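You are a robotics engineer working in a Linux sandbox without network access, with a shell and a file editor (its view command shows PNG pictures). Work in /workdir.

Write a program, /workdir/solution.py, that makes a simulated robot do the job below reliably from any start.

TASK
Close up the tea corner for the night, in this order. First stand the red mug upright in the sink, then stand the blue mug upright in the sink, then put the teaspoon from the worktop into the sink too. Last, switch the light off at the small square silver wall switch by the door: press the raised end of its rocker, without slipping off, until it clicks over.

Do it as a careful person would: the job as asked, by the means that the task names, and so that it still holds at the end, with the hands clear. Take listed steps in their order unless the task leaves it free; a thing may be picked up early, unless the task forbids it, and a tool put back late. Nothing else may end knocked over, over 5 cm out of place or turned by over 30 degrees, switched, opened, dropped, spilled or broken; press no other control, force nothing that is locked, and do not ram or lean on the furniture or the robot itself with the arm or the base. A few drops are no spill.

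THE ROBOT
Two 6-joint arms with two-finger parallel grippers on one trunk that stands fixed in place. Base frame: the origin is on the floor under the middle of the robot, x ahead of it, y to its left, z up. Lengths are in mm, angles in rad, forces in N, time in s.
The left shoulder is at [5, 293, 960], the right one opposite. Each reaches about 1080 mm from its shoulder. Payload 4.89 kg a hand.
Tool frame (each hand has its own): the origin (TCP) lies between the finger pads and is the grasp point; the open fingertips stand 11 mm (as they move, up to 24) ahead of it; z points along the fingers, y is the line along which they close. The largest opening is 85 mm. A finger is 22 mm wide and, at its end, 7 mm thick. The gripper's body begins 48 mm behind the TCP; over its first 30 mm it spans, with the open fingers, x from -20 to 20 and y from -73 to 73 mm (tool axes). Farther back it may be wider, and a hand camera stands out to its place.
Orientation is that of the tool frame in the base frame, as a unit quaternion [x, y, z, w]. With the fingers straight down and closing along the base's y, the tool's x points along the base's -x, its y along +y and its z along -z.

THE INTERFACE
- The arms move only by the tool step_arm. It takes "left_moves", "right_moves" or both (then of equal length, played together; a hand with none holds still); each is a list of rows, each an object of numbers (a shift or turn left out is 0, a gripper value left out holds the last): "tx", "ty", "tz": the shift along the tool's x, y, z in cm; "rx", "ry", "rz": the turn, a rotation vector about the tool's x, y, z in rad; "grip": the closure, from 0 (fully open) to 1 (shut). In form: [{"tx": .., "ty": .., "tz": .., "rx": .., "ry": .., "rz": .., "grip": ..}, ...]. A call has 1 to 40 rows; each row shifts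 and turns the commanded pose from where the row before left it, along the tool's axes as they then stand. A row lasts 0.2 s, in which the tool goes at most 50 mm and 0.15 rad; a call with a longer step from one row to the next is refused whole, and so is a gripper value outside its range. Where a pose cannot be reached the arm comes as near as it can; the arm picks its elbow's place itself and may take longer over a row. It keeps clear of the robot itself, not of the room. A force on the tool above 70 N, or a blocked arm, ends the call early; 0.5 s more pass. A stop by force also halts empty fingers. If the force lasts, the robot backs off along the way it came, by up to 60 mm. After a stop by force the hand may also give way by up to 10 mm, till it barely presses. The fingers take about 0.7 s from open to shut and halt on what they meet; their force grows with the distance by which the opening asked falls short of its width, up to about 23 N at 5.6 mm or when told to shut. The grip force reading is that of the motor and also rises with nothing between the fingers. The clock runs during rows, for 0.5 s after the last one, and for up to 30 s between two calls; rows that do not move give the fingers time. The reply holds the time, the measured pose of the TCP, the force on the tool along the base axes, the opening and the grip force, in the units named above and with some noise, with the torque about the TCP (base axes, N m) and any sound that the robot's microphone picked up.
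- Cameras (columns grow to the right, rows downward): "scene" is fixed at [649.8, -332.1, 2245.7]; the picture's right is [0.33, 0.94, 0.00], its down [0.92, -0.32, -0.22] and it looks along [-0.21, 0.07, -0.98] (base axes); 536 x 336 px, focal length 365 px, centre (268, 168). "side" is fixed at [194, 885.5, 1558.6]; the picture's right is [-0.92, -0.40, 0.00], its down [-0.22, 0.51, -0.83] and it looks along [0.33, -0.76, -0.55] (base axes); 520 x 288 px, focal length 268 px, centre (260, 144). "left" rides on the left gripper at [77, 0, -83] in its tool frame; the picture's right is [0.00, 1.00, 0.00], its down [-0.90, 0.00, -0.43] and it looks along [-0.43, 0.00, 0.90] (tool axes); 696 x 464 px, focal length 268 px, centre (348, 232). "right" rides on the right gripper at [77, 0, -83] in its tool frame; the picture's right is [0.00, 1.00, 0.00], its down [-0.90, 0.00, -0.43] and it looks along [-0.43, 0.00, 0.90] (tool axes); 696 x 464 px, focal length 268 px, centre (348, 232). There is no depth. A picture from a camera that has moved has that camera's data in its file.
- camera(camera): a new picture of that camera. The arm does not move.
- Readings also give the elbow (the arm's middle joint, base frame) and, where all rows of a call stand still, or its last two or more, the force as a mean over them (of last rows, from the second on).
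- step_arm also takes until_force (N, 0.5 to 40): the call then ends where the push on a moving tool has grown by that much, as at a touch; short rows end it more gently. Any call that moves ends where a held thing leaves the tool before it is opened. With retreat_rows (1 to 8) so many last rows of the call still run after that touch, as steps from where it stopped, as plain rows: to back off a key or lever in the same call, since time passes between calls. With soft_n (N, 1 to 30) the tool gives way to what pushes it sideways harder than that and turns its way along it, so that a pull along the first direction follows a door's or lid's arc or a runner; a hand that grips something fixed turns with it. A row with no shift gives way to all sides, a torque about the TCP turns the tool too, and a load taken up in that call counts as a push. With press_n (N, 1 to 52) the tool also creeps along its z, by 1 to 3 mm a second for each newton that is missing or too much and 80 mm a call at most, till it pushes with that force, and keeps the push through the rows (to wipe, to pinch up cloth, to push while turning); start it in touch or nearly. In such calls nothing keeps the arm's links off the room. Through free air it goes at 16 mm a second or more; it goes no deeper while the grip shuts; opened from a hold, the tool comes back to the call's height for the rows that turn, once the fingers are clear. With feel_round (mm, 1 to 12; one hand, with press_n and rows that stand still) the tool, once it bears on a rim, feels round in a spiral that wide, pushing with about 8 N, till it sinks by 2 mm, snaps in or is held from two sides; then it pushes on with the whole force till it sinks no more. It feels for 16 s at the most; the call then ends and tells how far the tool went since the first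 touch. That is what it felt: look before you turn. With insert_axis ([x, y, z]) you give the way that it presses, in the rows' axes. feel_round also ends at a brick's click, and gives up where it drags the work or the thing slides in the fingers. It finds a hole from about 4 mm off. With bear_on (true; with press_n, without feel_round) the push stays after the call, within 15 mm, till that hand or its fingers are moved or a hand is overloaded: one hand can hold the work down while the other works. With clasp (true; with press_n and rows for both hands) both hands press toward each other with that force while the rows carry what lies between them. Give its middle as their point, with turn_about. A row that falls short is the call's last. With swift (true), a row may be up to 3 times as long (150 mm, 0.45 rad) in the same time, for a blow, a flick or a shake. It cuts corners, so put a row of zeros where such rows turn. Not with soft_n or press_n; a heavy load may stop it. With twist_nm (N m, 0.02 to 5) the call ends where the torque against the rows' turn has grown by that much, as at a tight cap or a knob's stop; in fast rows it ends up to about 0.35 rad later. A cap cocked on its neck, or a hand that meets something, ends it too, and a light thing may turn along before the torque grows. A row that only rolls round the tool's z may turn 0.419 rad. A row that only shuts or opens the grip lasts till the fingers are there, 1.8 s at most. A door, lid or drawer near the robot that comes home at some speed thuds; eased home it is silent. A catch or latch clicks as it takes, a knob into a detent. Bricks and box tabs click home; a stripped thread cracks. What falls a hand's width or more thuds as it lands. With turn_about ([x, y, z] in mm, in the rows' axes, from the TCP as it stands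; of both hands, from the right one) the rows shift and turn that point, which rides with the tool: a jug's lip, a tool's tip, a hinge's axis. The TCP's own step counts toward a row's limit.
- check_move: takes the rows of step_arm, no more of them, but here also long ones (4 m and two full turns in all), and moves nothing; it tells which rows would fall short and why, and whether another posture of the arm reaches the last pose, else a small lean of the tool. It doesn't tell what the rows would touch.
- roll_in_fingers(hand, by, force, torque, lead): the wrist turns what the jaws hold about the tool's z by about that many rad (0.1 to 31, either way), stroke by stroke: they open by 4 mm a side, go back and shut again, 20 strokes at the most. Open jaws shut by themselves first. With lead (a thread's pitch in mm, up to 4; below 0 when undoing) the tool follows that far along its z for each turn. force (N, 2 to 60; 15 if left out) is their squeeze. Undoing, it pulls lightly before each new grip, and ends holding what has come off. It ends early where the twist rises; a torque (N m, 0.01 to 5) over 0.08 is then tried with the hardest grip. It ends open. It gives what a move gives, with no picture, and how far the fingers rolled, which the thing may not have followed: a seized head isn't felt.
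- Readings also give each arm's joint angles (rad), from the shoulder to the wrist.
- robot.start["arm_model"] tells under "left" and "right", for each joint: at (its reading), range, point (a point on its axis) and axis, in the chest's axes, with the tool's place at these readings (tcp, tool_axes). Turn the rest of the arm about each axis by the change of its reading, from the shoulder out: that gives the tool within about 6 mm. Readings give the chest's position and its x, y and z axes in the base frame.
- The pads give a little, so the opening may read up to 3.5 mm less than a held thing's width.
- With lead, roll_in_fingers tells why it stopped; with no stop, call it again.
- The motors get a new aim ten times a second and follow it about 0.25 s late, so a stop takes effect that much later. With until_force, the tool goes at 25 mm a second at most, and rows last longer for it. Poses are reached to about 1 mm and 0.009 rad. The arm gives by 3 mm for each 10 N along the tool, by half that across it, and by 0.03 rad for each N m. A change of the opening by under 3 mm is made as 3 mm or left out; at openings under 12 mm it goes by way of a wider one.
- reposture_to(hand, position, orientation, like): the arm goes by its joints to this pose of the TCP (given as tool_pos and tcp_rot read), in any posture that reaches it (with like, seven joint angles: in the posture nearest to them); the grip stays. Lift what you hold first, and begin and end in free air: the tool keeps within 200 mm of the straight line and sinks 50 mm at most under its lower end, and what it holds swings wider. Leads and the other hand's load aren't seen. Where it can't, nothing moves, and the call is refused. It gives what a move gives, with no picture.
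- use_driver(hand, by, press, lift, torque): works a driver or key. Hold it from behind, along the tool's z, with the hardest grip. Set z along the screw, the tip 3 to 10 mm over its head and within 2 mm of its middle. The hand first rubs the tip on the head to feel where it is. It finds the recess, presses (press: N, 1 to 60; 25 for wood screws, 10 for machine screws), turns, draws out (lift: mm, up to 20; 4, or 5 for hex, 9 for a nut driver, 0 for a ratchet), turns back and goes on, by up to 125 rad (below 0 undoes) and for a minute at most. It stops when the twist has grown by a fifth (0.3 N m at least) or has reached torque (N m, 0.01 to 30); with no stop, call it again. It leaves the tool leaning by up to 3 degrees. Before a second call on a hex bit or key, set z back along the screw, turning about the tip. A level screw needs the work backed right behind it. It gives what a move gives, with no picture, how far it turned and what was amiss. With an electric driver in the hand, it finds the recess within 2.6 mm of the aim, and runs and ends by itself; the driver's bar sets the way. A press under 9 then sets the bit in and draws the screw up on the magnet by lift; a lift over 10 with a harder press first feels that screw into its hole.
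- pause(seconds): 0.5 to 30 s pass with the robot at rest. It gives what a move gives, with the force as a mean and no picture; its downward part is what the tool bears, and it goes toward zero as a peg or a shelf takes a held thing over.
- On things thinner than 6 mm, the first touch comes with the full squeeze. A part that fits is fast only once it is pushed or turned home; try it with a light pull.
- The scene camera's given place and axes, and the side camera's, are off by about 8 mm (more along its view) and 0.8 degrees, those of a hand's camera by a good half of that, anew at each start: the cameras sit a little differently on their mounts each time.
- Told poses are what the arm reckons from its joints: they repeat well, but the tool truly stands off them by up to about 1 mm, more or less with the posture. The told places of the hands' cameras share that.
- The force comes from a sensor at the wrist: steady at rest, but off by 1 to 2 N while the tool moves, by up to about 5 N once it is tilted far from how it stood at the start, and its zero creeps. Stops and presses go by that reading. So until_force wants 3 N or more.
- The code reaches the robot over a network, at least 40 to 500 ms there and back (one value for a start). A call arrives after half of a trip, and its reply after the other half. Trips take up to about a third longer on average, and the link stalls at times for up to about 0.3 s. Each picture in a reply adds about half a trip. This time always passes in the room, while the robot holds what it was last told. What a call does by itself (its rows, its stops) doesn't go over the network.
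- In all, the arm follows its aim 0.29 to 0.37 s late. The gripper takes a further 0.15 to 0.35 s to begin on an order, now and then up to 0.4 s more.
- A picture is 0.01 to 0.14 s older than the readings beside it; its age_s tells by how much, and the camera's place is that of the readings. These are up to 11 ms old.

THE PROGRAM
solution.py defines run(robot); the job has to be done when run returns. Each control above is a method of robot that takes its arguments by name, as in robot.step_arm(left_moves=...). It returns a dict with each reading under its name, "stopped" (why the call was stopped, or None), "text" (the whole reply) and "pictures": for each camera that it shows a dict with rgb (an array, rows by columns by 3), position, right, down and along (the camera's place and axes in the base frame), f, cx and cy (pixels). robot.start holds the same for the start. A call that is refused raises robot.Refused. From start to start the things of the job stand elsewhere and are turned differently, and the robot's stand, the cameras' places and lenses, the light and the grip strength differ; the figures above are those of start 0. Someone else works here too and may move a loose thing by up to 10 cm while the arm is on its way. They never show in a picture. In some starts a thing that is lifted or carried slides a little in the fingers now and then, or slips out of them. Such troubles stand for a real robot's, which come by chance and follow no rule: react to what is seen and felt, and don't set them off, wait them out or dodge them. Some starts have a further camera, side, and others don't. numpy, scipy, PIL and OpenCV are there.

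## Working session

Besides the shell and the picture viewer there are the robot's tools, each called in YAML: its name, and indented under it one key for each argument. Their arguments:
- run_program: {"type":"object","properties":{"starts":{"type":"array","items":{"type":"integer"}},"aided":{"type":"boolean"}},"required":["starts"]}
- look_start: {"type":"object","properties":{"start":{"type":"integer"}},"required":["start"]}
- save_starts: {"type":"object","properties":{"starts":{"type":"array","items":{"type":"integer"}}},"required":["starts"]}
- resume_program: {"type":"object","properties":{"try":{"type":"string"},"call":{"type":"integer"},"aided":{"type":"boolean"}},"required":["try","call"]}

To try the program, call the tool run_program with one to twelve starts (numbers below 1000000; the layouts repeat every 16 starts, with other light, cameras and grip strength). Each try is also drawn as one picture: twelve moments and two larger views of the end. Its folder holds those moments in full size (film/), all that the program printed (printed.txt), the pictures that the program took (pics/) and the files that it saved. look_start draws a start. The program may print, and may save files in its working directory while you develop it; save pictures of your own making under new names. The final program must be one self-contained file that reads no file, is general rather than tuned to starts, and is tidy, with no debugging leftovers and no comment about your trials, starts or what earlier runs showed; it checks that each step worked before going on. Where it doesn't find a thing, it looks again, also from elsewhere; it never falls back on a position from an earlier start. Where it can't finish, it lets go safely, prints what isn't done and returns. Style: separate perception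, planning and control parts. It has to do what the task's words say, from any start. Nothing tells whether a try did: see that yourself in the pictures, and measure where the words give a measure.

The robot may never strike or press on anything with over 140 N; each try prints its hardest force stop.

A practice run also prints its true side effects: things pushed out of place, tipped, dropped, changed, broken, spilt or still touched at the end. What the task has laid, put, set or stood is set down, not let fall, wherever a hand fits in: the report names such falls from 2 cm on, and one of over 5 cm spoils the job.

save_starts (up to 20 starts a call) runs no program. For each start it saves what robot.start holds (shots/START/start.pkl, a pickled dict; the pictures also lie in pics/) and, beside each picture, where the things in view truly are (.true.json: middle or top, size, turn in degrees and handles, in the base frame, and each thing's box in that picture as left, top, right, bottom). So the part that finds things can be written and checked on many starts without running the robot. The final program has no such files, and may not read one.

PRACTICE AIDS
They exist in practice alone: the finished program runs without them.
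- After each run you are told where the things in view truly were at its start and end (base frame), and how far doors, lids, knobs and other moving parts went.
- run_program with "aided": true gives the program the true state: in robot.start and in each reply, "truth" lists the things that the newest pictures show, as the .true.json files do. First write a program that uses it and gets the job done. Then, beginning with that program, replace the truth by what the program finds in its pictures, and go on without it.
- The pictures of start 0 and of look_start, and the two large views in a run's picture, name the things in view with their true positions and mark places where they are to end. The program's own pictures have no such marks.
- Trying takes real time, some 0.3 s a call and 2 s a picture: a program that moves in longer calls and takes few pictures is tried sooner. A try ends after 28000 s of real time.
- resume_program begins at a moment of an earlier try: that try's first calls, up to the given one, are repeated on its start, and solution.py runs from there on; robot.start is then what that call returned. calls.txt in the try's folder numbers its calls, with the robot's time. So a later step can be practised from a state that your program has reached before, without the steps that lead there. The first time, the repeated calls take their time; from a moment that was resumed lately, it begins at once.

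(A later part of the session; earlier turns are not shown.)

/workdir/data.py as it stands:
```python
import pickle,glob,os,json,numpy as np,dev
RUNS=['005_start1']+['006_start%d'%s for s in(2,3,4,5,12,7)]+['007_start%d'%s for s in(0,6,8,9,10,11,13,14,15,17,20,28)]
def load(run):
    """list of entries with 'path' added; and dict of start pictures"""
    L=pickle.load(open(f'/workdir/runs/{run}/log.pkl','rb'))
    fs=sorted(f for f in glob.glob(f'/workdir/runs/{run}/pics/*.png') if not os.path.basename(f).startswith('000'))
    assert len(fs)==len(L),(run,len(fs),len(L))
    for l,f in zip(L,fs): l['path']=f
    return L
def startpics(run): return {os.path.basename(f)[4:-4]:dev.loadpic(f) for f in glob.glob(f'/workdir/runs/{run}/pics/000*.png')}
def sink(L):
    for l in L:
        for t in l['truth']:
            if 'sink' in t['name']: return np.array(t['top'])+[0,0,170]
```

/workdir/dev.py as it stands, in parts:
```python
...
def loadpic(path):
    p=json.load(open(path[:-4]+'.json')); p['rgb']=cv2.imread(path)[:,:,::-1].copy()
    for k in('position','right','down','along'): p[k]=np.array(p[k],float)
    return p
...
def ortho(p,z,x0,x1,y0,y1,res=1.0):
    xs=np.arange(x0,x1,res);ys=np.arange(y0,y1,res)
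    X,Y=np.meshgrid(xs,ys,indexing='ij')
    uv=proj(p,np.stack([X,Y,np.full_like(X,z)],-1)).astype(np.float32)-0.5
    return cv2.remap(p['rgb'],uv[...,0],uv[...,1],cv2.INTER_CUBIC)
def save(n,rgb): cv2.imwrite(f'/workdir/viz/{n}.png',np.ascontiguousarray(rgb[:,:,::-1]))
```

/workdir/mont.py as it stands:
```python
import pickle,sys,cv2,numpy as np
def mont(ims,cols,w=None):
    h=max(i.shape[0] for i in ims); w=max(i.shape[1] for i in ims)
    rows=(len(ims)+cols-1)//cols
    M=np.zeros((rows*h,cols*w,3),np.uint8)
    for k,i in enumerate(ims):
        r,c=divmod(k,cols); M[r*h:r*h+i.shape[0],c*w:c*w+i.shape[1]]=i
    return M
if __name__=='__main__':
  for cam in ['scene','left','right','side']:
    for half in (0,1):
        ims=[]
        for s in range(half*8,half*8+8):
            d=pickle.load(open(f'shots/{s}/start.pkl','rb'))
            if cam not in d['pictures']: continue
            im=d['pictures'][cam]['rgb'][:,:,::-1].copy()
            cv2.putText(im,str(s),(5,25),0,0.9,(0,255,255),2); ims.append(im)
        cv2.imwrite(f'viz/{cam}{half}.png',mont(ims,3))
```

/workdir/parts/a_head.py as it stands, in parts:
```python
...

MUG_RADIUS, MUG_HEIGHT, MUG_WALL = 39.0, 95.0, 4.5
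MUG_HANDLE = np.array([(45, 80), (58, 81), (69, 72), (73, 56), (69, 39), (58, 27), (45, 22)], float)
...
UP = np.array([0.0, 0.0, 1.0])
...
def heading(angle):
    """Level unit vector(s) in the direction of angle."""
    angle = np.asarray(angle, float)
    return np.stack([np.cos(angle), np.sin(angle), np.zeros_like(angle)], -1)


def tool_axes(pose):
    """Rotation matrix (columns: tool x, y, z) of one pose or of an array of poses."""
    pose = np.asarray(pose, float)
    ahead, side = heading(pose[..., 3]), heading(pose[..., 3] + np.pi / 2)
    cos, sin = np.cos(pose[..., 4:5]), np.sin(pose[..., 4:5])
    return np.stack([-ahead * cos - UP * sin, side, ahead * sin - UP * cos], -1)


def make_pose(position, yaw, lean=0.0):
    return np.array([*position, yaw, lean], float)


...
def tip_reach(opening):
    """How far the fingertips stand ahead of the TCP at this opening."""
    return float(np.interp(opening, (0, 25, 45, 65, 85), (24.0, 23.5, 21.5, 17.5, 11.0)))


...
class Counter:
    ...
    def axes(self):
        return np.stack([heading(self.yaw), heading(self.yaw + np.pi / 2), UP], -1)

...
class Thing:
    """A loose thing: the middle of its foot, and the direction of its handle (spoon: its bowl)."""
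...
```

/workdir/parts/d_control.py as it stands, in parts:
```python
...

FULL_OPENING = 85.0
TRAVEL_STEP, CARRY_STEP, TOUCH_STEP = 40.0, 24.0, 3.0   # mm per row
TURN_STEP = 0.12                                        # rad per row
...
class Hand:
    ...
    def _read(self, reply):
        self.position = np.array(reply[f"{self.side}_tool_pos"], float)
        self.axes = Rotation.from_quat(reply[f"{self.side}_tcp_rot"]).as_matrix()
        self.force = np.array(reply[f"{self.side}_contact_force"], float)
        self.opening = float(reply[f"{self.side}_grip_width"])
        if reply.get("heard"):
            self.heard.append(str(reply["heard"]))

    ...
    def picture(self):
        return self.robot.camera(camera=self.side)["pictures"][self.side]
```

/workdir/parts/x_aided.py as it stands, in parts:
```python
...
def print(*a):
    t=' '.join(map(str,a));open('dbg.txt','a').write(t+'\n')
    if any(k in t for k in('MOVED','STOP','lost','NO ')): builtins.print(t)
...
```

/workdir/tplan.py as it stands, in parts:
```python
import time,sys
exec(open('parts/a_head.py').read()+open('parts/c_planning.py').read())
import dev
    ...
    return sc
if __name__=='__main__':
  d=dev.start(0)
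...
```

View /workdir/viz/m.png

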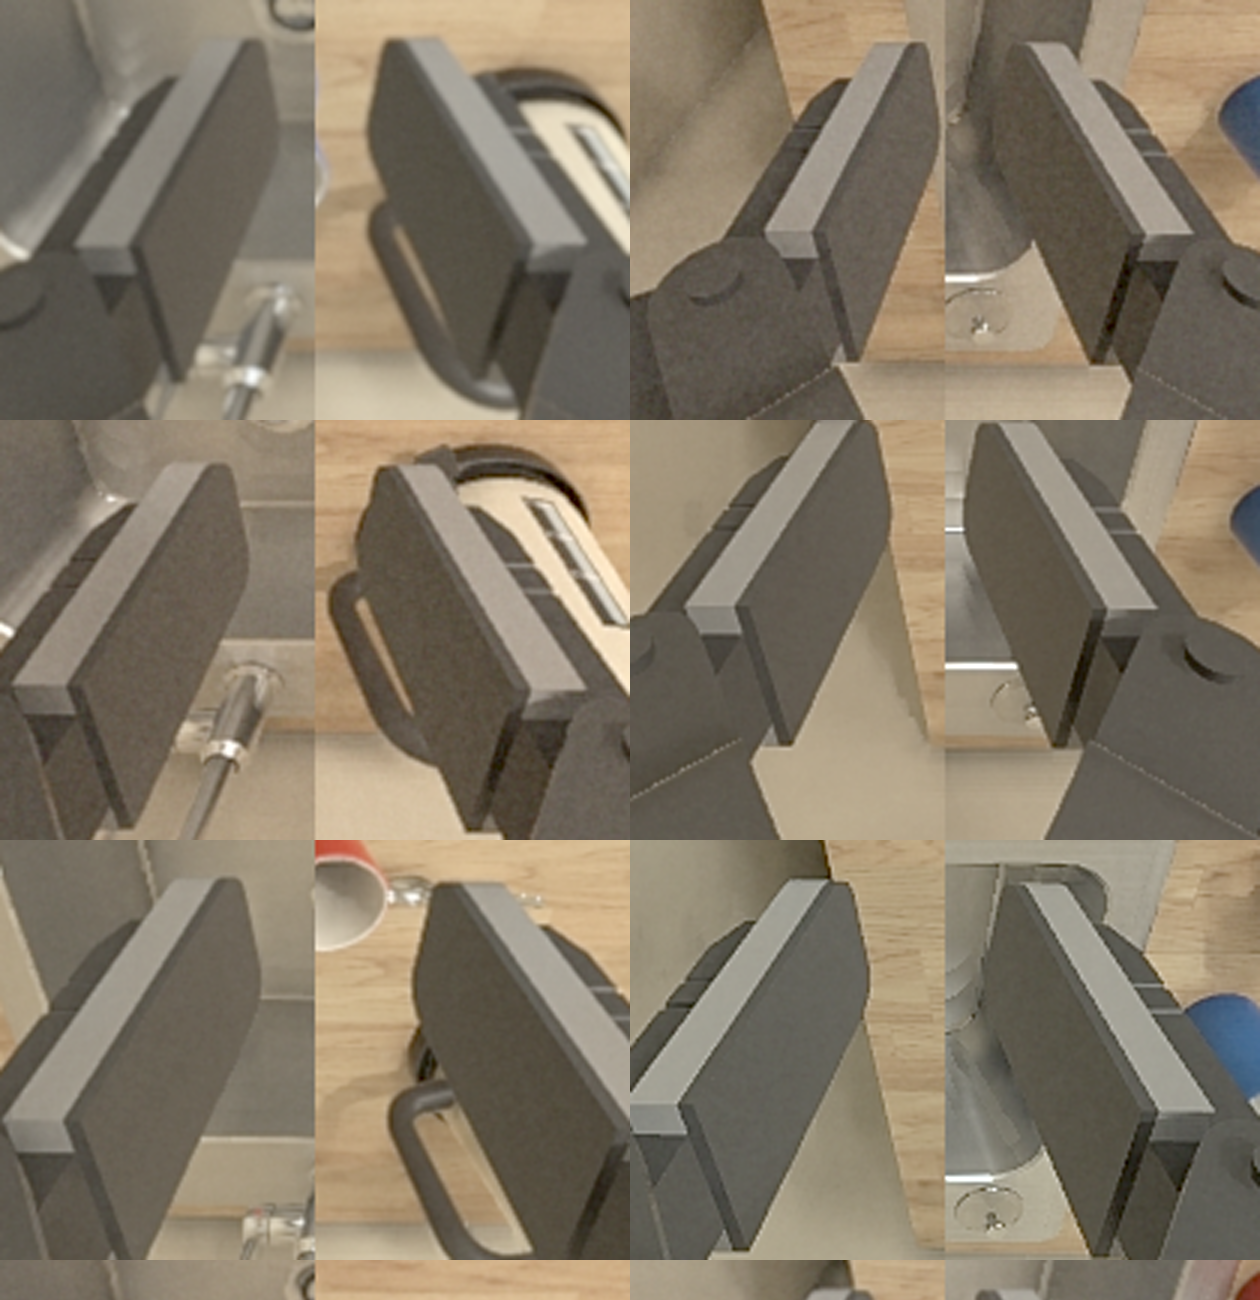

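```bash
cd /workdir
cat > parts/b1_views.py <<'E'
# ======================================================================================
# Perception: pictures and edge fitting
# ======================================================================================

class View:
    """A picture together with its camera's place; `clear` is 0 where the hand hides the room."""

    def __init__(self, picture):
        self.rgb = picture["rgb"].astype(np.float32)
        self.position = np.array(picture["position"], float)
        self.axes = Rotation.from_matrix(np.array([picture[k] for k in ("right", "down", "along")]).T).as_matrix()
        self.focal = float(picture["f"])
        self.centre = np.array([picture["cx"], picture["cy"]]) - 0.5
        self.clear = np.ones(self.rgb.shape[:2], np.float32)

    def project(self, points):
        seen = (np.asarray(points, float) - self.position) @ self.axes
        return self.centre + self.focal * seen[..., :2] / np.maximum(seen[..., 2:], 1e-3)

    def on_plane(self, pixels, normal, offset):
        """Where the pixels' rays meet the plane of points p with p @ normal == offset."""
        slopes = (np.asarray(pixels, float) - self.centre) / self.focal
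        rays = np.concatenate([slopes, np.ones_like(slopes[..., :1])], -1) @ self.axes.T
        return self.position + rays * ((offset - self.position @ normal) / (rays @ normal))[..., None]

    def look_up(self, image, points):
        """Values of image where points appear, and whether they are in sight."""
        pixels = self.project(points)
        return sample(image, pixels), sample(self.clear, pixels) > 0.99


def sample(image, pixels):
    """Interpolated values of an image at an array of (column, row) pairs; zero outside it."""
    flat = np.clip(pixels, -9, 9999).reshape(-1, 2).astype(np.float32)
    padded = np.vstack([flat, np.zeros((-len(flat) % 512 + 512, 2), np.float32)]).reshape(-1, 512, 2)
    values = cv2.remap(image, padded, None, cv2.INTER_LINEAR, borderMode=cv2.BORDER_CONSTANT)
    return values.reshape(-1, *image.shape[2:])[:len(flat)].reshape(*pixels.shape[:-1], *image.shape[2:])


def blur(image, sigma):
    return cv2.GaussianBlur(image, (0, 0), sigma)


def segment(start, end, across, count):
    """Edge samples on a straight line: point, direction, and the way in which the image rises."""
    start, end = np.array(start, float), np.array(end, float)
    points = start + (end - start) * (np.arange(count)[:, None] + 0.5) / count
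    along = (end - start) / np.linalg.norm(end - start)
    return np.stack(np.broadcast_arrays(points, along, np.array(across, float)), 1)


def placed(edges, axes, origin):
    """Edge samples of a model, turned by axes and shifted to origin."""
    edges = edges @ axes.T
    edges[:, 0] += origin
    return edges


def edge_normals(view, edges):
    """Pixels of edge samples and the unit normals that point to their higher side."""
    pixels = view.project(edges[:, 0])
    along, across = (view.project(edges[:, 0] + 0.2 * edges[:, k]) - pixels for k in (1, 2))
    normals = along[:, ::-1] * (1, -1) / (np.linalg.norm(along, axis=1, keepdims=True) + 1e-9)
    return pixels, normals * np.where(np.sum(normals * across, 1) < 0, -1, 1)[:, None]


def trace_edges(view, image, edges, reach, least_step):
    """For each sample the nearby pixel where image rises most, its normal, and whether one was found."""
    pixels, normals = edge_normals(view, edges)
    steps = np.arange(-reach - 1.5, reach + 1.6, 0.5)
    lines = pixels[:, None] + normals[:, None] * steps[:, None]
    profile, in_sight = sample(image, lines), sample(view.clear, lines).min(1) > 0.99
    rise = profile[:, 4:] - profile[:, :-4]
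    peak = 1 + np.argmax(rise[:, 1:-1] * (1 - 0.4 * (steps[3:-3] / reach) ** 2), 1)
    before, at, after = (rise[np.arange(len(rise)), peak + k] for k in (-1, 0, 1))
    offset = steps[peak + 2] + np.clip(0.25 * (after - before) / np.maximum(2 * at - before - after, 1e-6), -0.5, 0.5)
    return pixels + normals * offset[:, None], normals, np.where(in_sight, at > least_step, np.nan)


def fit_edges(channels, guess, spread, reaches):
    """Fits parameters to edges; returns them with the share of edges in sight that then agree.

    channels lists (view, image, model, least step), where model(parameters) gives edge samples.
    guess and spread are the prior; reaches are the search distances (pixels) of successive rounds.
    """
    guess, spread = np.array(guess, float), np.array(spread, float)
    parameters = guess

    def misses(scaled, traces):
        return np.concatenate([np.sum((view.project(model(guess + scaled * spread)[:, 0]) - pixels) * normals, 1)[found == 1]
                               for (view, _, model, _), (pixels, normals, found) in zip(channels, traces)])

    for reach in reaches:
        traces = [trace_edges(view, image, model(parameters), reach, step) for view, image, model, step in channels]
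        scale = max(0.5, reach / 5)
        scaled = least_squares(lambda scaled: np.r_[np.arcsinh(misses(scaled, traces) / scale), scaled],
                               (parameters - guess) / spread, method="lm", max_nfev=12 * len(guess)).x
        parameters = guess + scaled * spread
    in_sight = sum(np.sum(np.isfinite(found)) for _, _, found in traces)
    return parameters, np.sum(np.abs(misses(scaled, traces)) < 1.2) / max(in_sight, 12)
E
cat > tpad.py <<'E'
exec(open('parts/a_head.py').read()+open('parts/b1_views.py').read())
import dev,time,pickle
np.set_printoptions(precision=2,suppress=True,linewidth=150)
def pad(g,half=42.6):
    tip,base,yi,yo,xf,xn=g
    E=[]
    for s in(-1,1):
        m=np.array([1,s,1])
        L=[segment((xn,half+yi,base+1),(xn,half+yi,tip-4),(0,1,0),14),
           segment((xn,half+yo,base+2),(xn,half+yo,tip-14),(0,-1,0),10),
           segment((xn,half+yi+1,base),(xn,half+yo-1,base),(0,0,1),4),
           segment((xf,half,base+1),(xf,half,tip-6),(-1,0,0),12),
           segment((7,half,tip),(-7,half,tip),(0,0,1),6),
           segment((xn-.5,half+0.5,tip),(xn-.5,half+yo-1,tip),(0,0,1),4)]
        E+= [e*m for e in L]
    return np.vstack(E)
def setup(d,side):
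    v=View(d['pictures'][side]);A=Rotation.from_quat(d[side+'_tcp_rot']).as_matrix();p=np.array(d[side+'_tool_pos'])
    return v,A,p
def model_of(v,A,p,E):
    cam=placed(E,v.axes.T@A,v.axes.T@(p-v.position))
    def model(q):
        R=Rotation.from_rotvec(q[3:]).as_matrix()
        return placed(placed(cam,R.T,-R.T@q[:3]),v.axes,v.position)
    return model
def fit(v,A,p,E):
    img=np.log(blur(v.rgb.mean(2),0.7)+15)
    model=model_of(v,A,p,E)
    E0=model(np.zeros(6));px,n=edge_normals(v,E0)
    G=np.stack(np.meshgrid(*[np.arange(-9,9.1,.75)]*3),-1).reshape(-1,3)
    P=v.project(E0[None,:,0]-(G@v.axes.T)[:,None])
    sc=np.clip(sample(img,P+1.8*n)-sample(img,P-1.8*n),-.1,.3).mean(1)
    g=G[np.argmax(sc)]
    q,share=fit_edges([(v,img,lambda q:model(q+np.r_[g,0,0,0]),0.06)],np.zeros(6),[4,4,4,.005,.005,.005],[4,2.5,2])
    return q+np.r_[g,0,0,0],share,img,sc.max()
if __name__=='__main__':
  g=np.array([8,-29.5,1.3,7.5,-11,11])
  D=[setup(dev.start(s),side) for s in range(16) for side in('left','right')]
  print(np.array([np.r_[(v.position-p)@A,v.focal,(v.axes[:,2]@A)] for v,A,p in D[:8]]))
  for it in range(4):
    F=[fit(v,A,p,pad(g)) for v,A,p in D]
    Q=np.array([f[0] for f in F]);print(g,'mean',Q.mean(0)*[1,1,1,57,57,57],'sd',Q.std(0)*[1,1,1,57,57,57],'share',np.mean([f[1] for f in F]),min(f[1] for f in F))
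    T=[trace_edges(v,f[2],model_of(v,A,p,pad(g))(f[0]),2.5,.06) for (v,A,p),f in zip(D,F)]
    def res(x):
        E=pad(np.r_[x[:5],11]);Q=x[5:].reshape(-1,6)
        r=[np.arcsinh(np.sum((v.project(model_of(v,A,p,E)(q)[:,0])-t[0])*t[1],1)[t[2]==1]/.5) for (v,A,p),q,t in zip(D,Q,T)]
        return np.r_[np.concatenate(r),(Q/[3,3,3,.005,.005,.005]).ravel()]
    x=least_squares(res,np.r_[g[:5],Q.ravel()],x_scale=np.r_[np.ones(5),np.tile([1,1,1,.005,.005,.005],32)],max_nfev=6).x;g=np.r_[x[:5],11]
  print(g);print(np.c_[Q*[1,1,1,57,57,57],[f[1] for f in F],[f[3] for f in F]])
  ims=[]
  for (v,A,p),f in list(zip(D,F))[:4]:
    im=(255*(v.rgb/255)**0.55).astype(np.uint8);im=cv2.resize(im,None,fx=3,fy=3,interpolation=cv2.INTER_CUBIC)
    for u in v.project(model_of(v,A,p,pad(g))(f[0])[:,0]): cv2.circle(im,tuple(np.round((u+.5)*3-.5).astype(int).tolist()),1,(255,0,0),-1)
    ims.append(np.hstack([im[810:1230,495:810],im[810:1230,1290:1605]]))
  dev.save('m',dev.mont(ims,2))
E
time python tpad.py
```

```text
[[ 75.9   -0.57 -82.9  267.8   -0.43   0.     0.9 ]
 [ 76.9   -0.4  -83.6  267.8   -0.43   0.     0.9 ]
 [ 77.5   -1.   -83.2  267.8   -0.43   0.     0.9 ]
 [ 77.3    0.3  -83.4  267.8   -0.43   0.     0.9 ]
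 [ 77.7   -0.17 -82.9  267.8   -0.43  -0.     0.9 ]
 [ 77.1    0.1  -83.4  267.8   -0.43  -0.     0.9 ]
 [ 76.37  -0.5  -83.15 267.8   -0.43  -0.     0.9 ]
 [ 76.9   -0.5  -83.5  267.8   -0.43  -0.     0.9 ]]
[  8.  -29.5   1.3   7.5 -11.   11. ] mean [-0.42  1.8  -1.72  0.14 -0.06 -0.08] sd [2.7  2.35 5.25 0.23 0.19 0.23] share 0.6790625 0.38
[ 10.18 -25.97   2.31   7.77  -9.41  11.  ] mean [-0.37 -0.22 -0.39  0.24 -0.1  -0.1 ] sd [2.86 2.31 5.47 0.21 0.17 0.2 ] share 0.90625 0.47
[ 10.25 -25.4    2.64   8.14  -8.91  11.  ] mean [-0.38 -0.96 -0.43  0.08 -0.1  -0.1 ] sd [2.92 2.36 5.51 0.21 0.2  0.21] share 0.9171874999999999 0.45
[ 10.22 -25.4    2.65   8.15  -8.88  11.  ] mean [-0.37 -0.99 -0.45  0.07 -0.1  -0.09] sd [2.92 2.36 5.51 0.21 0.2  0.21] share 0.9165625000000001 0.44
[ 10.22 -25.4    2.65   8.15  -8.88  11.  ]
[[ -2.05  -2.63  -1.81   0.19   0.13  -0.01   0.96   0.28]
 [ -4.35  -3.78  -8.55   0.27  -0.03  -0.3    0.88   0.25]
 [ -2.62   0.18  -0.63  -0.17  -0.02  -0.29   0.96   0.28]
 [  0.69   0.23  -3.47   0.2   -0.21  -0.26   0.94   0.27]
 [  0.63  -2.92  -7.48   0.11  -0.4   -0.28   0.98   0.28]
 [  1.46  -2.04  -0.62   0.11   0.13  -0.02   0.89   0.25]
 [  1.77  -2.57   3.43  -0.04  -0.24  -0.08   0.91   0.28]
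 [  2.41   2.27  -4.33  -0.16  -0.05  -0.17   0.95   0.28]
 [ -5.24   1.94   9.08  -0.13  -0.14   0.18   0.44   0.17]
 [ -4.14  -7.48   6.64   0.01   0.15  -0.36   0.94   0.26]
 [  1.66  -2.43   4.93  -0.39  -0.34  -0.16   0.92   0.28]
 [ -4.39   1.1   -1.52   0.18  -0.02  -0.48   0.98   0.28]
 [  3.09   0.2   -7.25  -0.05  -0.26  -0.27   0.92   0.27]
 [  2.12  -3.08 -10.71   0.18  -0.05   0.12   0.86   0.22]
 [ -1.95  -0.6   10.77  -0.14  -0.47  -0.25   0.94   0.24]
 [  2.73  -1.37   5.06  -0.09  -0.33  -0.27   0.87   0.25]
 [  1.4   -1.24  -6.58   0.43  -0.25   0.47   0.95   0.28]
 [  1.73  -0.25   3.38   0.36  -0.    -0.18   0.92   0.26]
 [  3.44   4.43   3.11   0.48   0.07   0.21   0.96   0.27]
 [ -0.25  -0.15  -4.03   0.26   0.11  -0.25   0.91   0.26]
 [  2.39  -1.9    4.68  -0.03   0.18   0.16   0.96   0.29]
 [  1.37  -2.52   3.47  -0.14   0.23  -0.16   0.93   0.26]
 [  4.52  -3.75   1.4   -0.08  -0.49  -0.01   0.98   0.29]
 [  2.66  -1.07  -3.96   0.33  -0.25   0.07   0.95   0.27]
 [ -4.84   2.51  -6.2    0.07  -0.04  -0.16   0.92   0.28]
 [  1.56   0.82  -3.36   0.23  -0.05  -0.11   0.92   0.25]
 [ -2.2   -3.27  -1.6    0.21  -0.13  -0.02   0.95   0.28]
 [ -1.73   1.97   0.69  -0.23   0.15   0.13   0.91   0.26]
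 [ -4.64   0.04  -5.83   0.22  -0.03   0.09   0.93   0.27]
 [ -5.31  -2.01   8.54  -0.2    0.14  -0.11   0.92   0.26]
 [ -1.02  -3.37  -5.67   0.32  -0.27   0.21   0.97   0.29]
 [ -2.86   1.18   3.94  -0.06  -0.3   -0.47   0.91   0.25]]
real	0m35.172s
user	0m38.041s
sys	0m3.383s
```

View /workdir/viz/m.png

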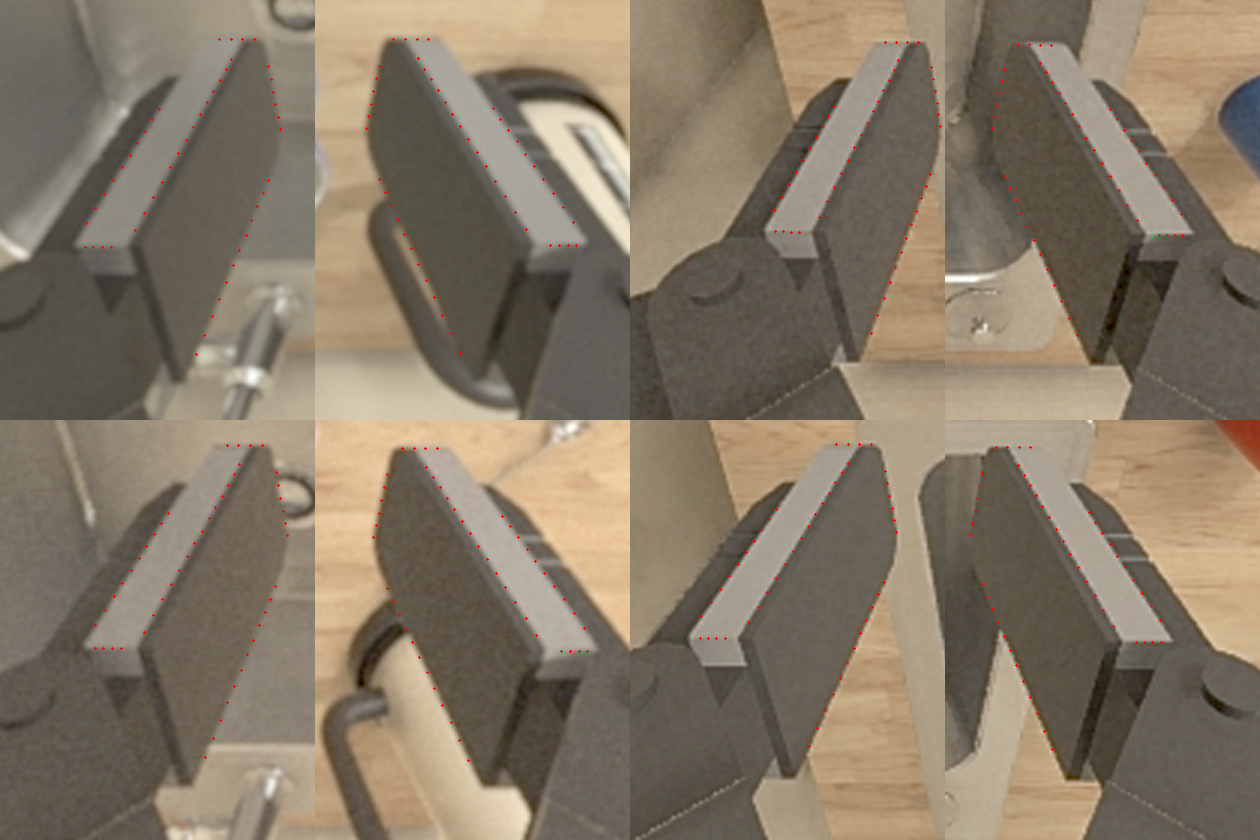

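```bash
cd /workdir; cat > tmount.py <<'E'
exec(open('parts/a_head.py').read()+open('parts/b1_views.py').read())
import dev,data,pickle,copy
np.set_printoptions(precision=2,suppress=True,linewidth=150)
def corr(v,q):
    w=copy.copy(v);w.position=v.position+v.axes@q[:3];w.axes=v.axes@Rotation.from_rotvec(q[3:]).as_matrix();return w
out={}
sift=cv2.SIFT_create(contrastThreshold=0.008);bf=cv2.BFMatcher()
for run in data.RUNS:
    L=data.load(run);S=data.sink(L);F=[]
    rel=[]
    for l in L:
        if l['side']!='left':continue
        p=dev.loadpic(l['path']);v=View(p);rel.append((v.position-l['position'])@l['axes'])
        if l['tag'].split()[0] not in('A','B','sink','high','hover'):continue
        x0,y0=S[0]-320,S[1]+275
        o=dev.ortho(p,910,x0,x0+600,y0,y0+550,1.0);g=cv2.cvtColor(o,cv2.COLOR_RGB2GRAY)
        hsv=cv2.cvtColor(o,cv2.COLOR_RGB2HSV);m=((hsv[...,0]>7)&(hsv[...,0]<25)&(hsv[...,1]>60)&(hsv[...,2]>90)).astype(np.uint8)
        m=cv2.erode(m,np.ones((15,15),np.uint8))
        k,d=sift.detectAndCompute(g,m)
        if len(k)<10: continue
        P=np.array([[x0+a.pt[1],y0+a.pt[0],910] for a in k]);F.append((v,P,d,v.project(P)))
    M=[]
    for i,a in enumerate(F):
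        for b in F[i+1:]:
            near=(np.linalg.norm(a[1][:,None]-b[1][None],axis=2)<35).astype(np.uint8)
            m=[x[0] for x in bf.knnMatch(a[2],b[2],2,near) if len(x)==2 and x[0].distance<.6*x[1].distance and x[0].distance<220]
            if len(m)>8: M.append((a[0],b[0],a[3][[x.queryIdx for x in m]],b[3][[x.trainIdx for x in m]]))
    def res(q): return np.concatenate([(corr(a,q).on_plane(ua,UP,910)-corr(b,q).on_plane(ub,UP,910))[:,:2].ravel() for a,b,ua,ub in M])
    r=least_squares(res,np.zeros(6),loss='soft_l1',f_scale=1,x_scale=[1,1,1,.005,.005,.005]);r=least_squares(res,r.x,loss='cauchy',f_scale=.7,x_scale=[1,1,1,.005,.005,.005])
    rel=np.array(rel);out[run]=r.x
    print(run,len(M),len(r.fun)//2,r.x*[1,1,1,57,57,57],'med %.2f'%np.median(abs(r.fun)),'rel',rel.mean(0),rel.std(0))
pickle.dump(out,open('mounts.pkl','wb'))
E
time python tmount.py
```

```text
005_start1 46 1669 [-2.53  0.69 -0.42 -0.42 -0.03 -0.28] med 0.48 rel [ 76.82  -1.01 -82.94] [0.45 0.18 0.23]
006_start2 29 1265 [ 0.18 -2.11 -6.32  0.05 -0.35 -0.13] med 0.44 rel [ 77.54  -0.19 -83.07] [0.25 0.35 0.22]
006_start3 58 2226 [ 1.47 -0.81  4.23 -0.22 -0.34 -0.01] med 0.40 rel [ 76.41  -0.07 -82.99] [0.33 0.37 0.27]
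006_start4 61 7146 [-9.65  1.93 -0.19 -0.24 -0.41  0.46] med 0.30 rel [ 76.35   0.23 -82.91] [0.35 0.51 0.23]
006_start5 57 5766 [ 1.88 -1.92  5.26 -0.49 -0.17 -0.23] med 0.38 rel [ 77.54   0.36 -83.08] [0.34 0.54 0.22]
006_start12 53 3417 [-4.84  5.24 -4.81  0.17 -0.12 -0.06] med 0.33 rel [ 76.17  -0.1  -82.89] [0.26 0.48 0.28]
006_start7 50 3517 [-2.54  1.51 12.19 -0.14 -0.61 -0.12] med 0.32 rel [ 76.45  -0.47 -82.86] [0.77 0.33 0.17]
007_start0 37 3117 [-3.   -0.67 -0.15 -0.2   0.34 -0.06] med 0.34 rel [ 76.34  -0.61 -82.98] [0.51 0.38 0.18]
007_start6 63 4384 [ 3.37  1.1  -6.26 -0.2   0.1  -0.26] med 0.33 rel [ 77.39   0.64 -83.11] [0.26 0.45 0.27]
007_start8 49 2236 [ 2.66  0.67 -5.66  0.41 -0.29  0.62] med 0.45 rel [ 76.39  -0.43 -83.  ] [0.24 0.28 0.19]
007_start9 53 4009 [2.34 5.08 4.22 0.44 0.5  0.01] med 0.31 rel [ 77.4   -0.41 -83.1 ] [0.33 0.42 0.17]
007_start10 65 2820 [ 1.12 -0.13  5.72 -0.01  0.45  0.07] med 0.37 rel [ 76.42  -0.27 -82.86] [0.23 0.34 0.25]
007_start11 42 1827 [ 4.23 -2.79  1.75 -0.21 -0.1  -0.15] med 0.38 rel [ 77.28   0.18 -83.04] [0.23 0.44 0.18]
007_start13 51 3148 [-1.17 -2.15 -1.12  0.05 -0.2   0.04] med 0.37 rel [ 77.32   0.33 -83.05] [0.34 0.3  0.17]
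007_start14 83 7678 [-3.64  2.39 -4.32  0.44 -0.19  0.31] med 0.28 rel [ 76.51   0.59 -82.89] [0.37 0.48 0.15]
007_start15 34 1494 [-1.67 -2.86 -5.15  0.29 -0.24  0.3 ] med 0.38 rel [ 77.23  -0.5  -83.12] [0.42 0.29 0.18]
007_start17 64 3401 [-4.2   2.46 -5.6   0.04 -0.11  0.01] med 0.37 rel [ 77.31  -0.72 -83.03] [0.42 0.28 0.16]
007_start20 88 11524 [ 0.08 -0.05 -6.49  0.48 -0.34  0.18] med 0.30 rel [ 77.26   0.55 -83.01] [0.59 0.59 0.25]
007_start28 72 5932 [-1.08  3.34 -2.82 -0.26 -0.04  0.4 ] med 0.33 rel [ 77.53   0.04 -83.08] [0.28 0.41 0.25]
real	3m19.779s
user	3m4.307s
sys	0m35.887s
```

```bash
cd /workdir; cat > tpad2.py <<'E'
from tpad import *
import data
mounts=pickle.load(open('mounts.pkl','rb'))
def pad(g,half=42.6):
    tip,base,yi,yo,xf,xn,face,tip2=g
    E=[]
    for s in(-1,1):
        m=np.array([1,s,1])
        L=[segment((xn,half+yi,base+1),(xn,half+yi,tip-4),(0,1,0),14),
           segment((xn,half+yo,base+2),(xn,half+yo,tip-14),(0,-1,0),10),
           segment((xn,half+yi+1,base),(xn,half+yo-1,base),(0,0,1),4),
           segment((xf,half+face,base+1),(xf,half+face,tip-6),(-1,0,0),12),
           segment((7,half+face,tip2),(-7,half+face,tip2),(0,0,1),6),
           segment((xn,half+0.5,tip),(xn,half+yo-1,tip),(0,0,1),4)]
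        E+= [e*m for e in L]
    return np.vstack(E)
g=np.array([10.22,-25.4,2.65,8.15,-8.88,11,0,10.22])
D=[];Qt=[]
for run in data.RUNS:
    if run=='006_start4':continue
    for l in data.load(run)[:2]:
        v=View(dev.loadpic(l['path']));R=Rotation.from_rotvec([0,-np.arcsin(.4305),0]).as_matrix()
        Acam=np.array([[0,1,0],[-.9026,0,-.4305],[-.4305,0,.9026]]).T
        A=v.axes@Acam.T;p=v.position-A@[77,0,-83];D.append((v,A,p));Qt.append(mounts[run])
Qt=np.array(Qt)
import tpad
F=[fit(v,A,p,pad(g)) for v,A,p in D];Q=np.array([f[0] for f in F]);ok=np.array([f[1] for f in F])>.8
print(ok.sum(),len(ok));print('err mean',(Q-Qt)[ok].mean(0)*[1,1,1,57,57,57],'sd',(Q-Qt)[ok].std(0)*[1,1,1,57,57,57])
T=[trace_edges(v,f[2],model_of(v,A,p,pad(g))(f[0]),2.5,.06) for (v,A,p),f in zip(D,F)]
idx=np.where(ok)[0]
def res(x):
    E=pad(x[:8]);Q=x[8:].reshape(-1,6)
    r=[np.arcsinh(np.sum((D[i][0].project(model_of(*D[i],E)(q)[:,0])-T[i][0])*T[i][1],1)[T[i][2]==1]/.5) for i,q in zip(idx,Q)]
    return np.r_[np.concatenate(r),((Q-Qt[idx])/[.7,.7,.7,.002,.002,.002]).ravel(),(x[:8]-g)/3]
x=least_squares(res,np.r_[g,Q[idx].ravel()],x_scale=np.r_[np.ones(8),np.tile([1,1,1,.005,.005,.005],len(idx))],max_nfev=10).x;g=x[:8];print(g)
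F=[fit(v,A,p,pad(g)) for v,A,p in D];Q=np.array([f[0] for f in F]);sh=np.array([f[1] for f in F]);ok=sh>.8
print(ok.sum(),len(ok),sh);print('err mean',(Q-Qt)[ok].mean(0)*[1,1,1,57,57,57],'sd',(Q-Qt)[ok].std(0)*[1,1,1,57,57,57],Qt.std(0)*[1,1,1,57,57,57])
print({d['pictures'][k]['f'] for d in map(dev.start,range(16)) for k in('left','right')})
E
time python tpad2.py
```

```text
36 36
err mean [-0.08 -0.83 -0.98  0.32  0.01 -0.02] sd [0.65 0.29 0.34 0.15 0.19 0.13]
[  8.05 -26.12   1.85   7.29 -11.18  10.57   0.49  11.44]
36 36 [0.96 0.96 0.88 0.95 0.89 0.95 0.92 0.97 0.89 0.96 0.89 0.97 0.9  0.97 0.84 0.95 0.84 0.95 0.89 0.96 0.89 0.97 0.94 0.96 0.88 0.96 0.9  0.96 0.9
 0.97 0.91 0.96 0.88 0.95 0.82 0.96]
err mean [-0.04  0.01 -0.01  0.03 -0.01 -0.02] sd [0.55 0.3  0.35 0.13 0.11 0.09] [2.66 2.43 5.25 0.3  0.28 0.24]
{267.8}
real	0m13.266s
user	0m14.286s
sys	0m1.223s
```

```bash
cd /workdir
cat > parts/b2_camera.py <<'E'


class HandCamera:
    """A hand's camera. How it really sits on its mount is measured from the open finger pads."""

    MOUNT_SPREAD = (4.0, 4.0, 6.0, 0.005, 0.005, 0.005)

    def __init__(self, start, side):
        told = View(start["pictures"][side])
        self.tool_axes = told.axes.T @ Rotation.from_quat(start[f"{side}_tcp_rot"]).as_matrix()
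        self.tool_origin = (np.array(start[f"{side}_tool_pos"]) - told.position) @ told.axes
        self.error = np.zeros(6)

    @staticmethod
    def _pad_edges():
        """Edges of both pads of the open hand, in the tool frame: light side strips, dark faces."""
        face = FULL_OPENING / 2 + 0.6
        pad = np.vstack([segment((10.6, face + 1.35, -25), (10.6, face + 1.35, 4), (0, 1, 0), 14),
                         segment((10.6, face + 6.8, -24), (10.6, face + 6.8, -6), (0, -1, 0), 10),
                         segment((10.6, face + 2.3, -26.1), (10.6, face + 5.8, -26.1), (0, 0, 1), 4),
                         segment((10.6, face, 8.05), (10.6, face + 5.8, 8.05), (0, 0, 1), 4),
                         segment((-11.2, face, -25), (-11.2, face, 2), (-1, 0, 0), 12),
                         segment((7, face, 11.4), (-7, face, 11.4), (0, 0, 1), 6)])
        return np.vstack([pad, pad * (1, -1, 1)])

    def calibrate(self, pictures):
        """Measures the mount in pictures taken with the hand fully open; says whether that worked."""
        pads = placed(self._pad_edges(), self.tool_axes, self.tool_origin)
        views = [View(picture) for picture in pictures]
        for view in views:
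            view.position, view.axes = np.zeros(3), np.eye(3)
        images = [np.log(blur(view.rgb.mean(2), 0.7) + 15) for view in views]

        shifts = grid(np.arange(-12, 12.1, 0.8), np.arange(-12, 12.1, 0.8), np.arange(-21, 21.1, 1.5))
        pixels, normals = views[0].project(pads[:, 0] - shifts[:, None]), edge_normals(views[0], pads)[1]
        mean = np.mean(images, 0)
        contrast = np.clip(sample(mean, pixels + 1.8 * normals) - sample(mean, pixels - 1.8 * normals), -0.1, 0.3)
        rough = np.r_[shifts[np.argmax(contrast.mean(1))], 0, 0, 0]

        def model(error):
            back = Rotation.from_rotvec(-error[3:]).as_matrix()
            return placed(pads, back, -back @ error[:3])

        channels = [(view, image, model, 0.06) for view, image in zip(views, images)]
        error, agreement = fit_edges(channels, rough, self.MOUNT_SPREAD, (4, 2.5, 2))
        if agreement > 0.7:
            self.error = error
        return agreement > 0.7

    def view(self, picture, opening):
        """The picture with the camera's corrected place, and the hand masked out."""
        view = View(picture)
        axes, origin = view.axes @ self.tool_axes, view.position + view.axes @ self.tool_origin
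        view.position = view.position + view.axes @ self.error[:3]
        view.axes = view.axes @ Rotation.from_rotvec(self.error[3:]).as_matrix()
        half, tip = opening / 2, tip_reach(opening)
        pad = [(11.5, half - 0.7, tip + 1), (11.5, half + 9, tip - 1), (11.5, half - 0.7, tip - 39),
               (9, half + 15, tip - 14), (9, half + 20, tip - 39)]
        links = [(15, half + 1, tip - 42), (15, half + 10, tip - 34), (15, half + 24, tip - 44),
                 (21, half / 2 + 4, -54), (21, 8, -72), (12, 76, -62), (12, 76, -72)]
        palm = [(22, -40, -58), (22, 40, -58), (22, -40, -72), (22, 40, -72)]
        for part in (pad, links, palm):
            for side in (-1, 1):
                corners = np.vstack([np.array(part) * (face, side, 1) for face in (-1, 1)])
                outline = cv2.convexHull(np.round(view.project(origin + corners @ axes.T)).astype(np.int32))
                cv2.fillConvexPoly(view.clear, outline, 0.0)
        return view
E
python - <<'E'
s=open('/workdir/parts/a_head.py').read()
s=s.replace('''def tool_axes(pose):''','''def grid(*values):
    """All combinations of the values, one to a row."""
    return np.stack(np.meshgrid(*values, indexing="ij"), -1).reshape(-1, len(values))


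def tool_axes(pose):''')
s=s.replace('''MUG_RADIUS, MUG_HEIGHT, MUG_WALL =''','''FULL_OPENING = 85.0
MUG_RADIUS, MUG_HEIGHT, MUG_WALL =''')
open('/workdir/parts/a_head.py','w').write(s)
s=open('/workdir/parts/d_control.py').read()
s=s.replace('FULL_OPENING = 85.0\n','')
open('/workdir/parts/d_control.py','w').write(s)
E
cat > lib.py <<'E'
import glob,pickle,time,sys,os
exec(''.join(open(f).read() for f in sorted(glob.glob('/workdir/parts/[abc]*.py'))))
import dev,data
np.set_printoptions(precision=2,suppress=True,linewidth=170)
def fake_start(run,side):
    p=data.startpics(run)[side];v=View(p);Ac=np.array([[0,1,0],[-.9026,0,-.4305],[-.4305,0,.9026]]).T
    A=v.axes@Ac.T;return {'pictures':{side:p},side+'_tcp_rot':Rotation.from_matrix(A).as_quat(),side+'_tool_pos':v.position-A@[77,0,-83]}
def camera(run,side):
    st=fake_start(run,side);c=HandCamera(st,side);f=f'/workdir/cache/{run}_{side}.npy'
    if os.path.exists(f): c.error=np.load(f);return c
    l=[l for l in data.load(run) if l['side']==side][0]
    ok=c.calibrate([st['pictures'][side],dev.loadpic(l['path'])]);assert ok,(run,side);np.save(f,c.error);return c
def views(run,side='left',tags=None):
    c=camera(run,side)
    for l in data.load(run):
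        if l['side']==side and(tags is None or any(l['tag'].startswith(t) for t in tags)): yield l,c.view(dev.loadpic(l['path']),l['opening'])
def things(l):
    T=l['truth'];ms=[t for t in T if t['name']=='mug'];o={}
    for n,t in zip(['red','blue'] if len(ms)==2 else ['?'],ms):
        a=np.radians(t['yaw']);o[n]=Thing('mug',np.r_[t['centre'][:2],t['foot_top_z'][0]]-19*heading(a),a)
    for t in T:
        if t['name']=='teaspoon':o['spoon']=Thing('spoon',np.r_[t['centre'][:2],t['foot_top_z'][0]],np.radians(t['yaw']))
    return o
def u8(v): return np.clip(v.rgb,0,255).astype(np.uint8)
def dots(im,v,P,col=(0,255,0),k=1):
    for u in v.project(P).reshape(-1,2):
        if abs(u).max()<3000: cv2.circle(im,tuple(np.round((u+.5)*k-.5).astype(int).tolist()),1,col,-1)
    return im
E
mkdir -p cache; cat > t.py <<'E'
from lib import *
M=pickle.load(open('mounts.pkl','rb'))
for run in data.RUNS:
    t=time.time();c=camera(run,'left');t=time.time()-t;r=camera(run,'right');print(run,(c.error-M[run])*[1,1,1,57,57,57],r.error[:3],'%.1f'%t)
ims=[]
for l,v in views('007_start0',tags=['A','hover red','hover spoon','low spoon']):
    im=(255*(v.rgb/255)**.6).astype(np.uint8);e=cv2.morphologyEx(v.clear,cv2.MORPH_GRADIENT,np.ones((2,2)))>0;im[e]=(0,255,0);ims.append(im)
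dev.save('m',dev.mont(ims,2))
E
python t.py
```

```text
005_start1 [-0.73  0.02  0.38  0.12 -0.    0.11] [ 1.03  1.14 -3.01] 0.5
006_start2 [ 0.29 -0.45 -0.37 -0.1  -0.06 -0.11] [ 1.26 -0.79 -0.17] 0.3
006_start3 [-0.27 -0.02  0.21  0.    0.11 -0.18] [ 1.68  3.39 -3.73] 0.3
006_start4 [-0.19 -0.24 -0.3  -0.05  0.02 -0.08] [-4.34 -6.2   7.33] 0.3
006_start5 [ 0.01 -0.29  0.64 -0.17  0.01 -0.03] [-3.62  2.78 -0.74] 0.3
006_start12 [ 0.06 -0.72 -0.09 -0.2  -0.09  0.05] [ 1.33  1.68 -2.8 ] 0.3
006_start7 [-0.04 -0.15 -0.16 -0.1   0.03 -0.1 ] [ 2.4  -0.53  5.6 ] 0.3
007_start0 [ 0.75  0.04 -0.22  0.16 -0.29  0.13] [-4.37 -2.33 -8.09] 0.4
007_start6 [ 0.17  0.06 -0.31 -0.03 -0.11  0.04] [ 2.54 -1.63 -9.71] 0.3
007_start8 [-1.49 -0.3   0.24 -0.12  0.06  0.06] [1.54 1.43 4.08] 0.3
007_start9 [ 0.5  -0.21 -0.6  -0.02 -0.3   0.18] [ 0.27  0.84 -3.24] 0.5
007_start10 [ 0.88  0.12 -0.21 -0.01 -0.19  0.07] [ 0.94 -1.44  4.16] 0.4
007_start11 [ 0.36  0.08  0.22  0.02 -0.15  0.04] [ 2.44  0.37 -3.3 ] 0.4
007_start13 [-0.12 -0.05  0.47 -0.03 -0.09  0.02] [-1.31  3.25  1.57] 0.5
007_start14 [ 0.1  -0.62 -0.23 -0.32 -0.   -0.12] [-4.89 -0.59  8.98] 0.3
007_start15 [ 0.74  0.16  0.18  0.04 -0.22  0.03] [-2.4   2.16  4.41] 0.3
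007_start17 [ 0.54 -0.52  0.61 -0.   -0.21 -0.02] [-4.26 -2.63 -9.82] 0.3
007_start20 [ 0.23 -0.07 -0.38 -0.12 -0.07 -0.01] [ 1.82  2.26 -6.24] 0.3
007_start28 [ 0.4   0.3  -0.21  0.02 -0.04 -0.04] [-3.39 -2.84 -6.57] 0.3
```

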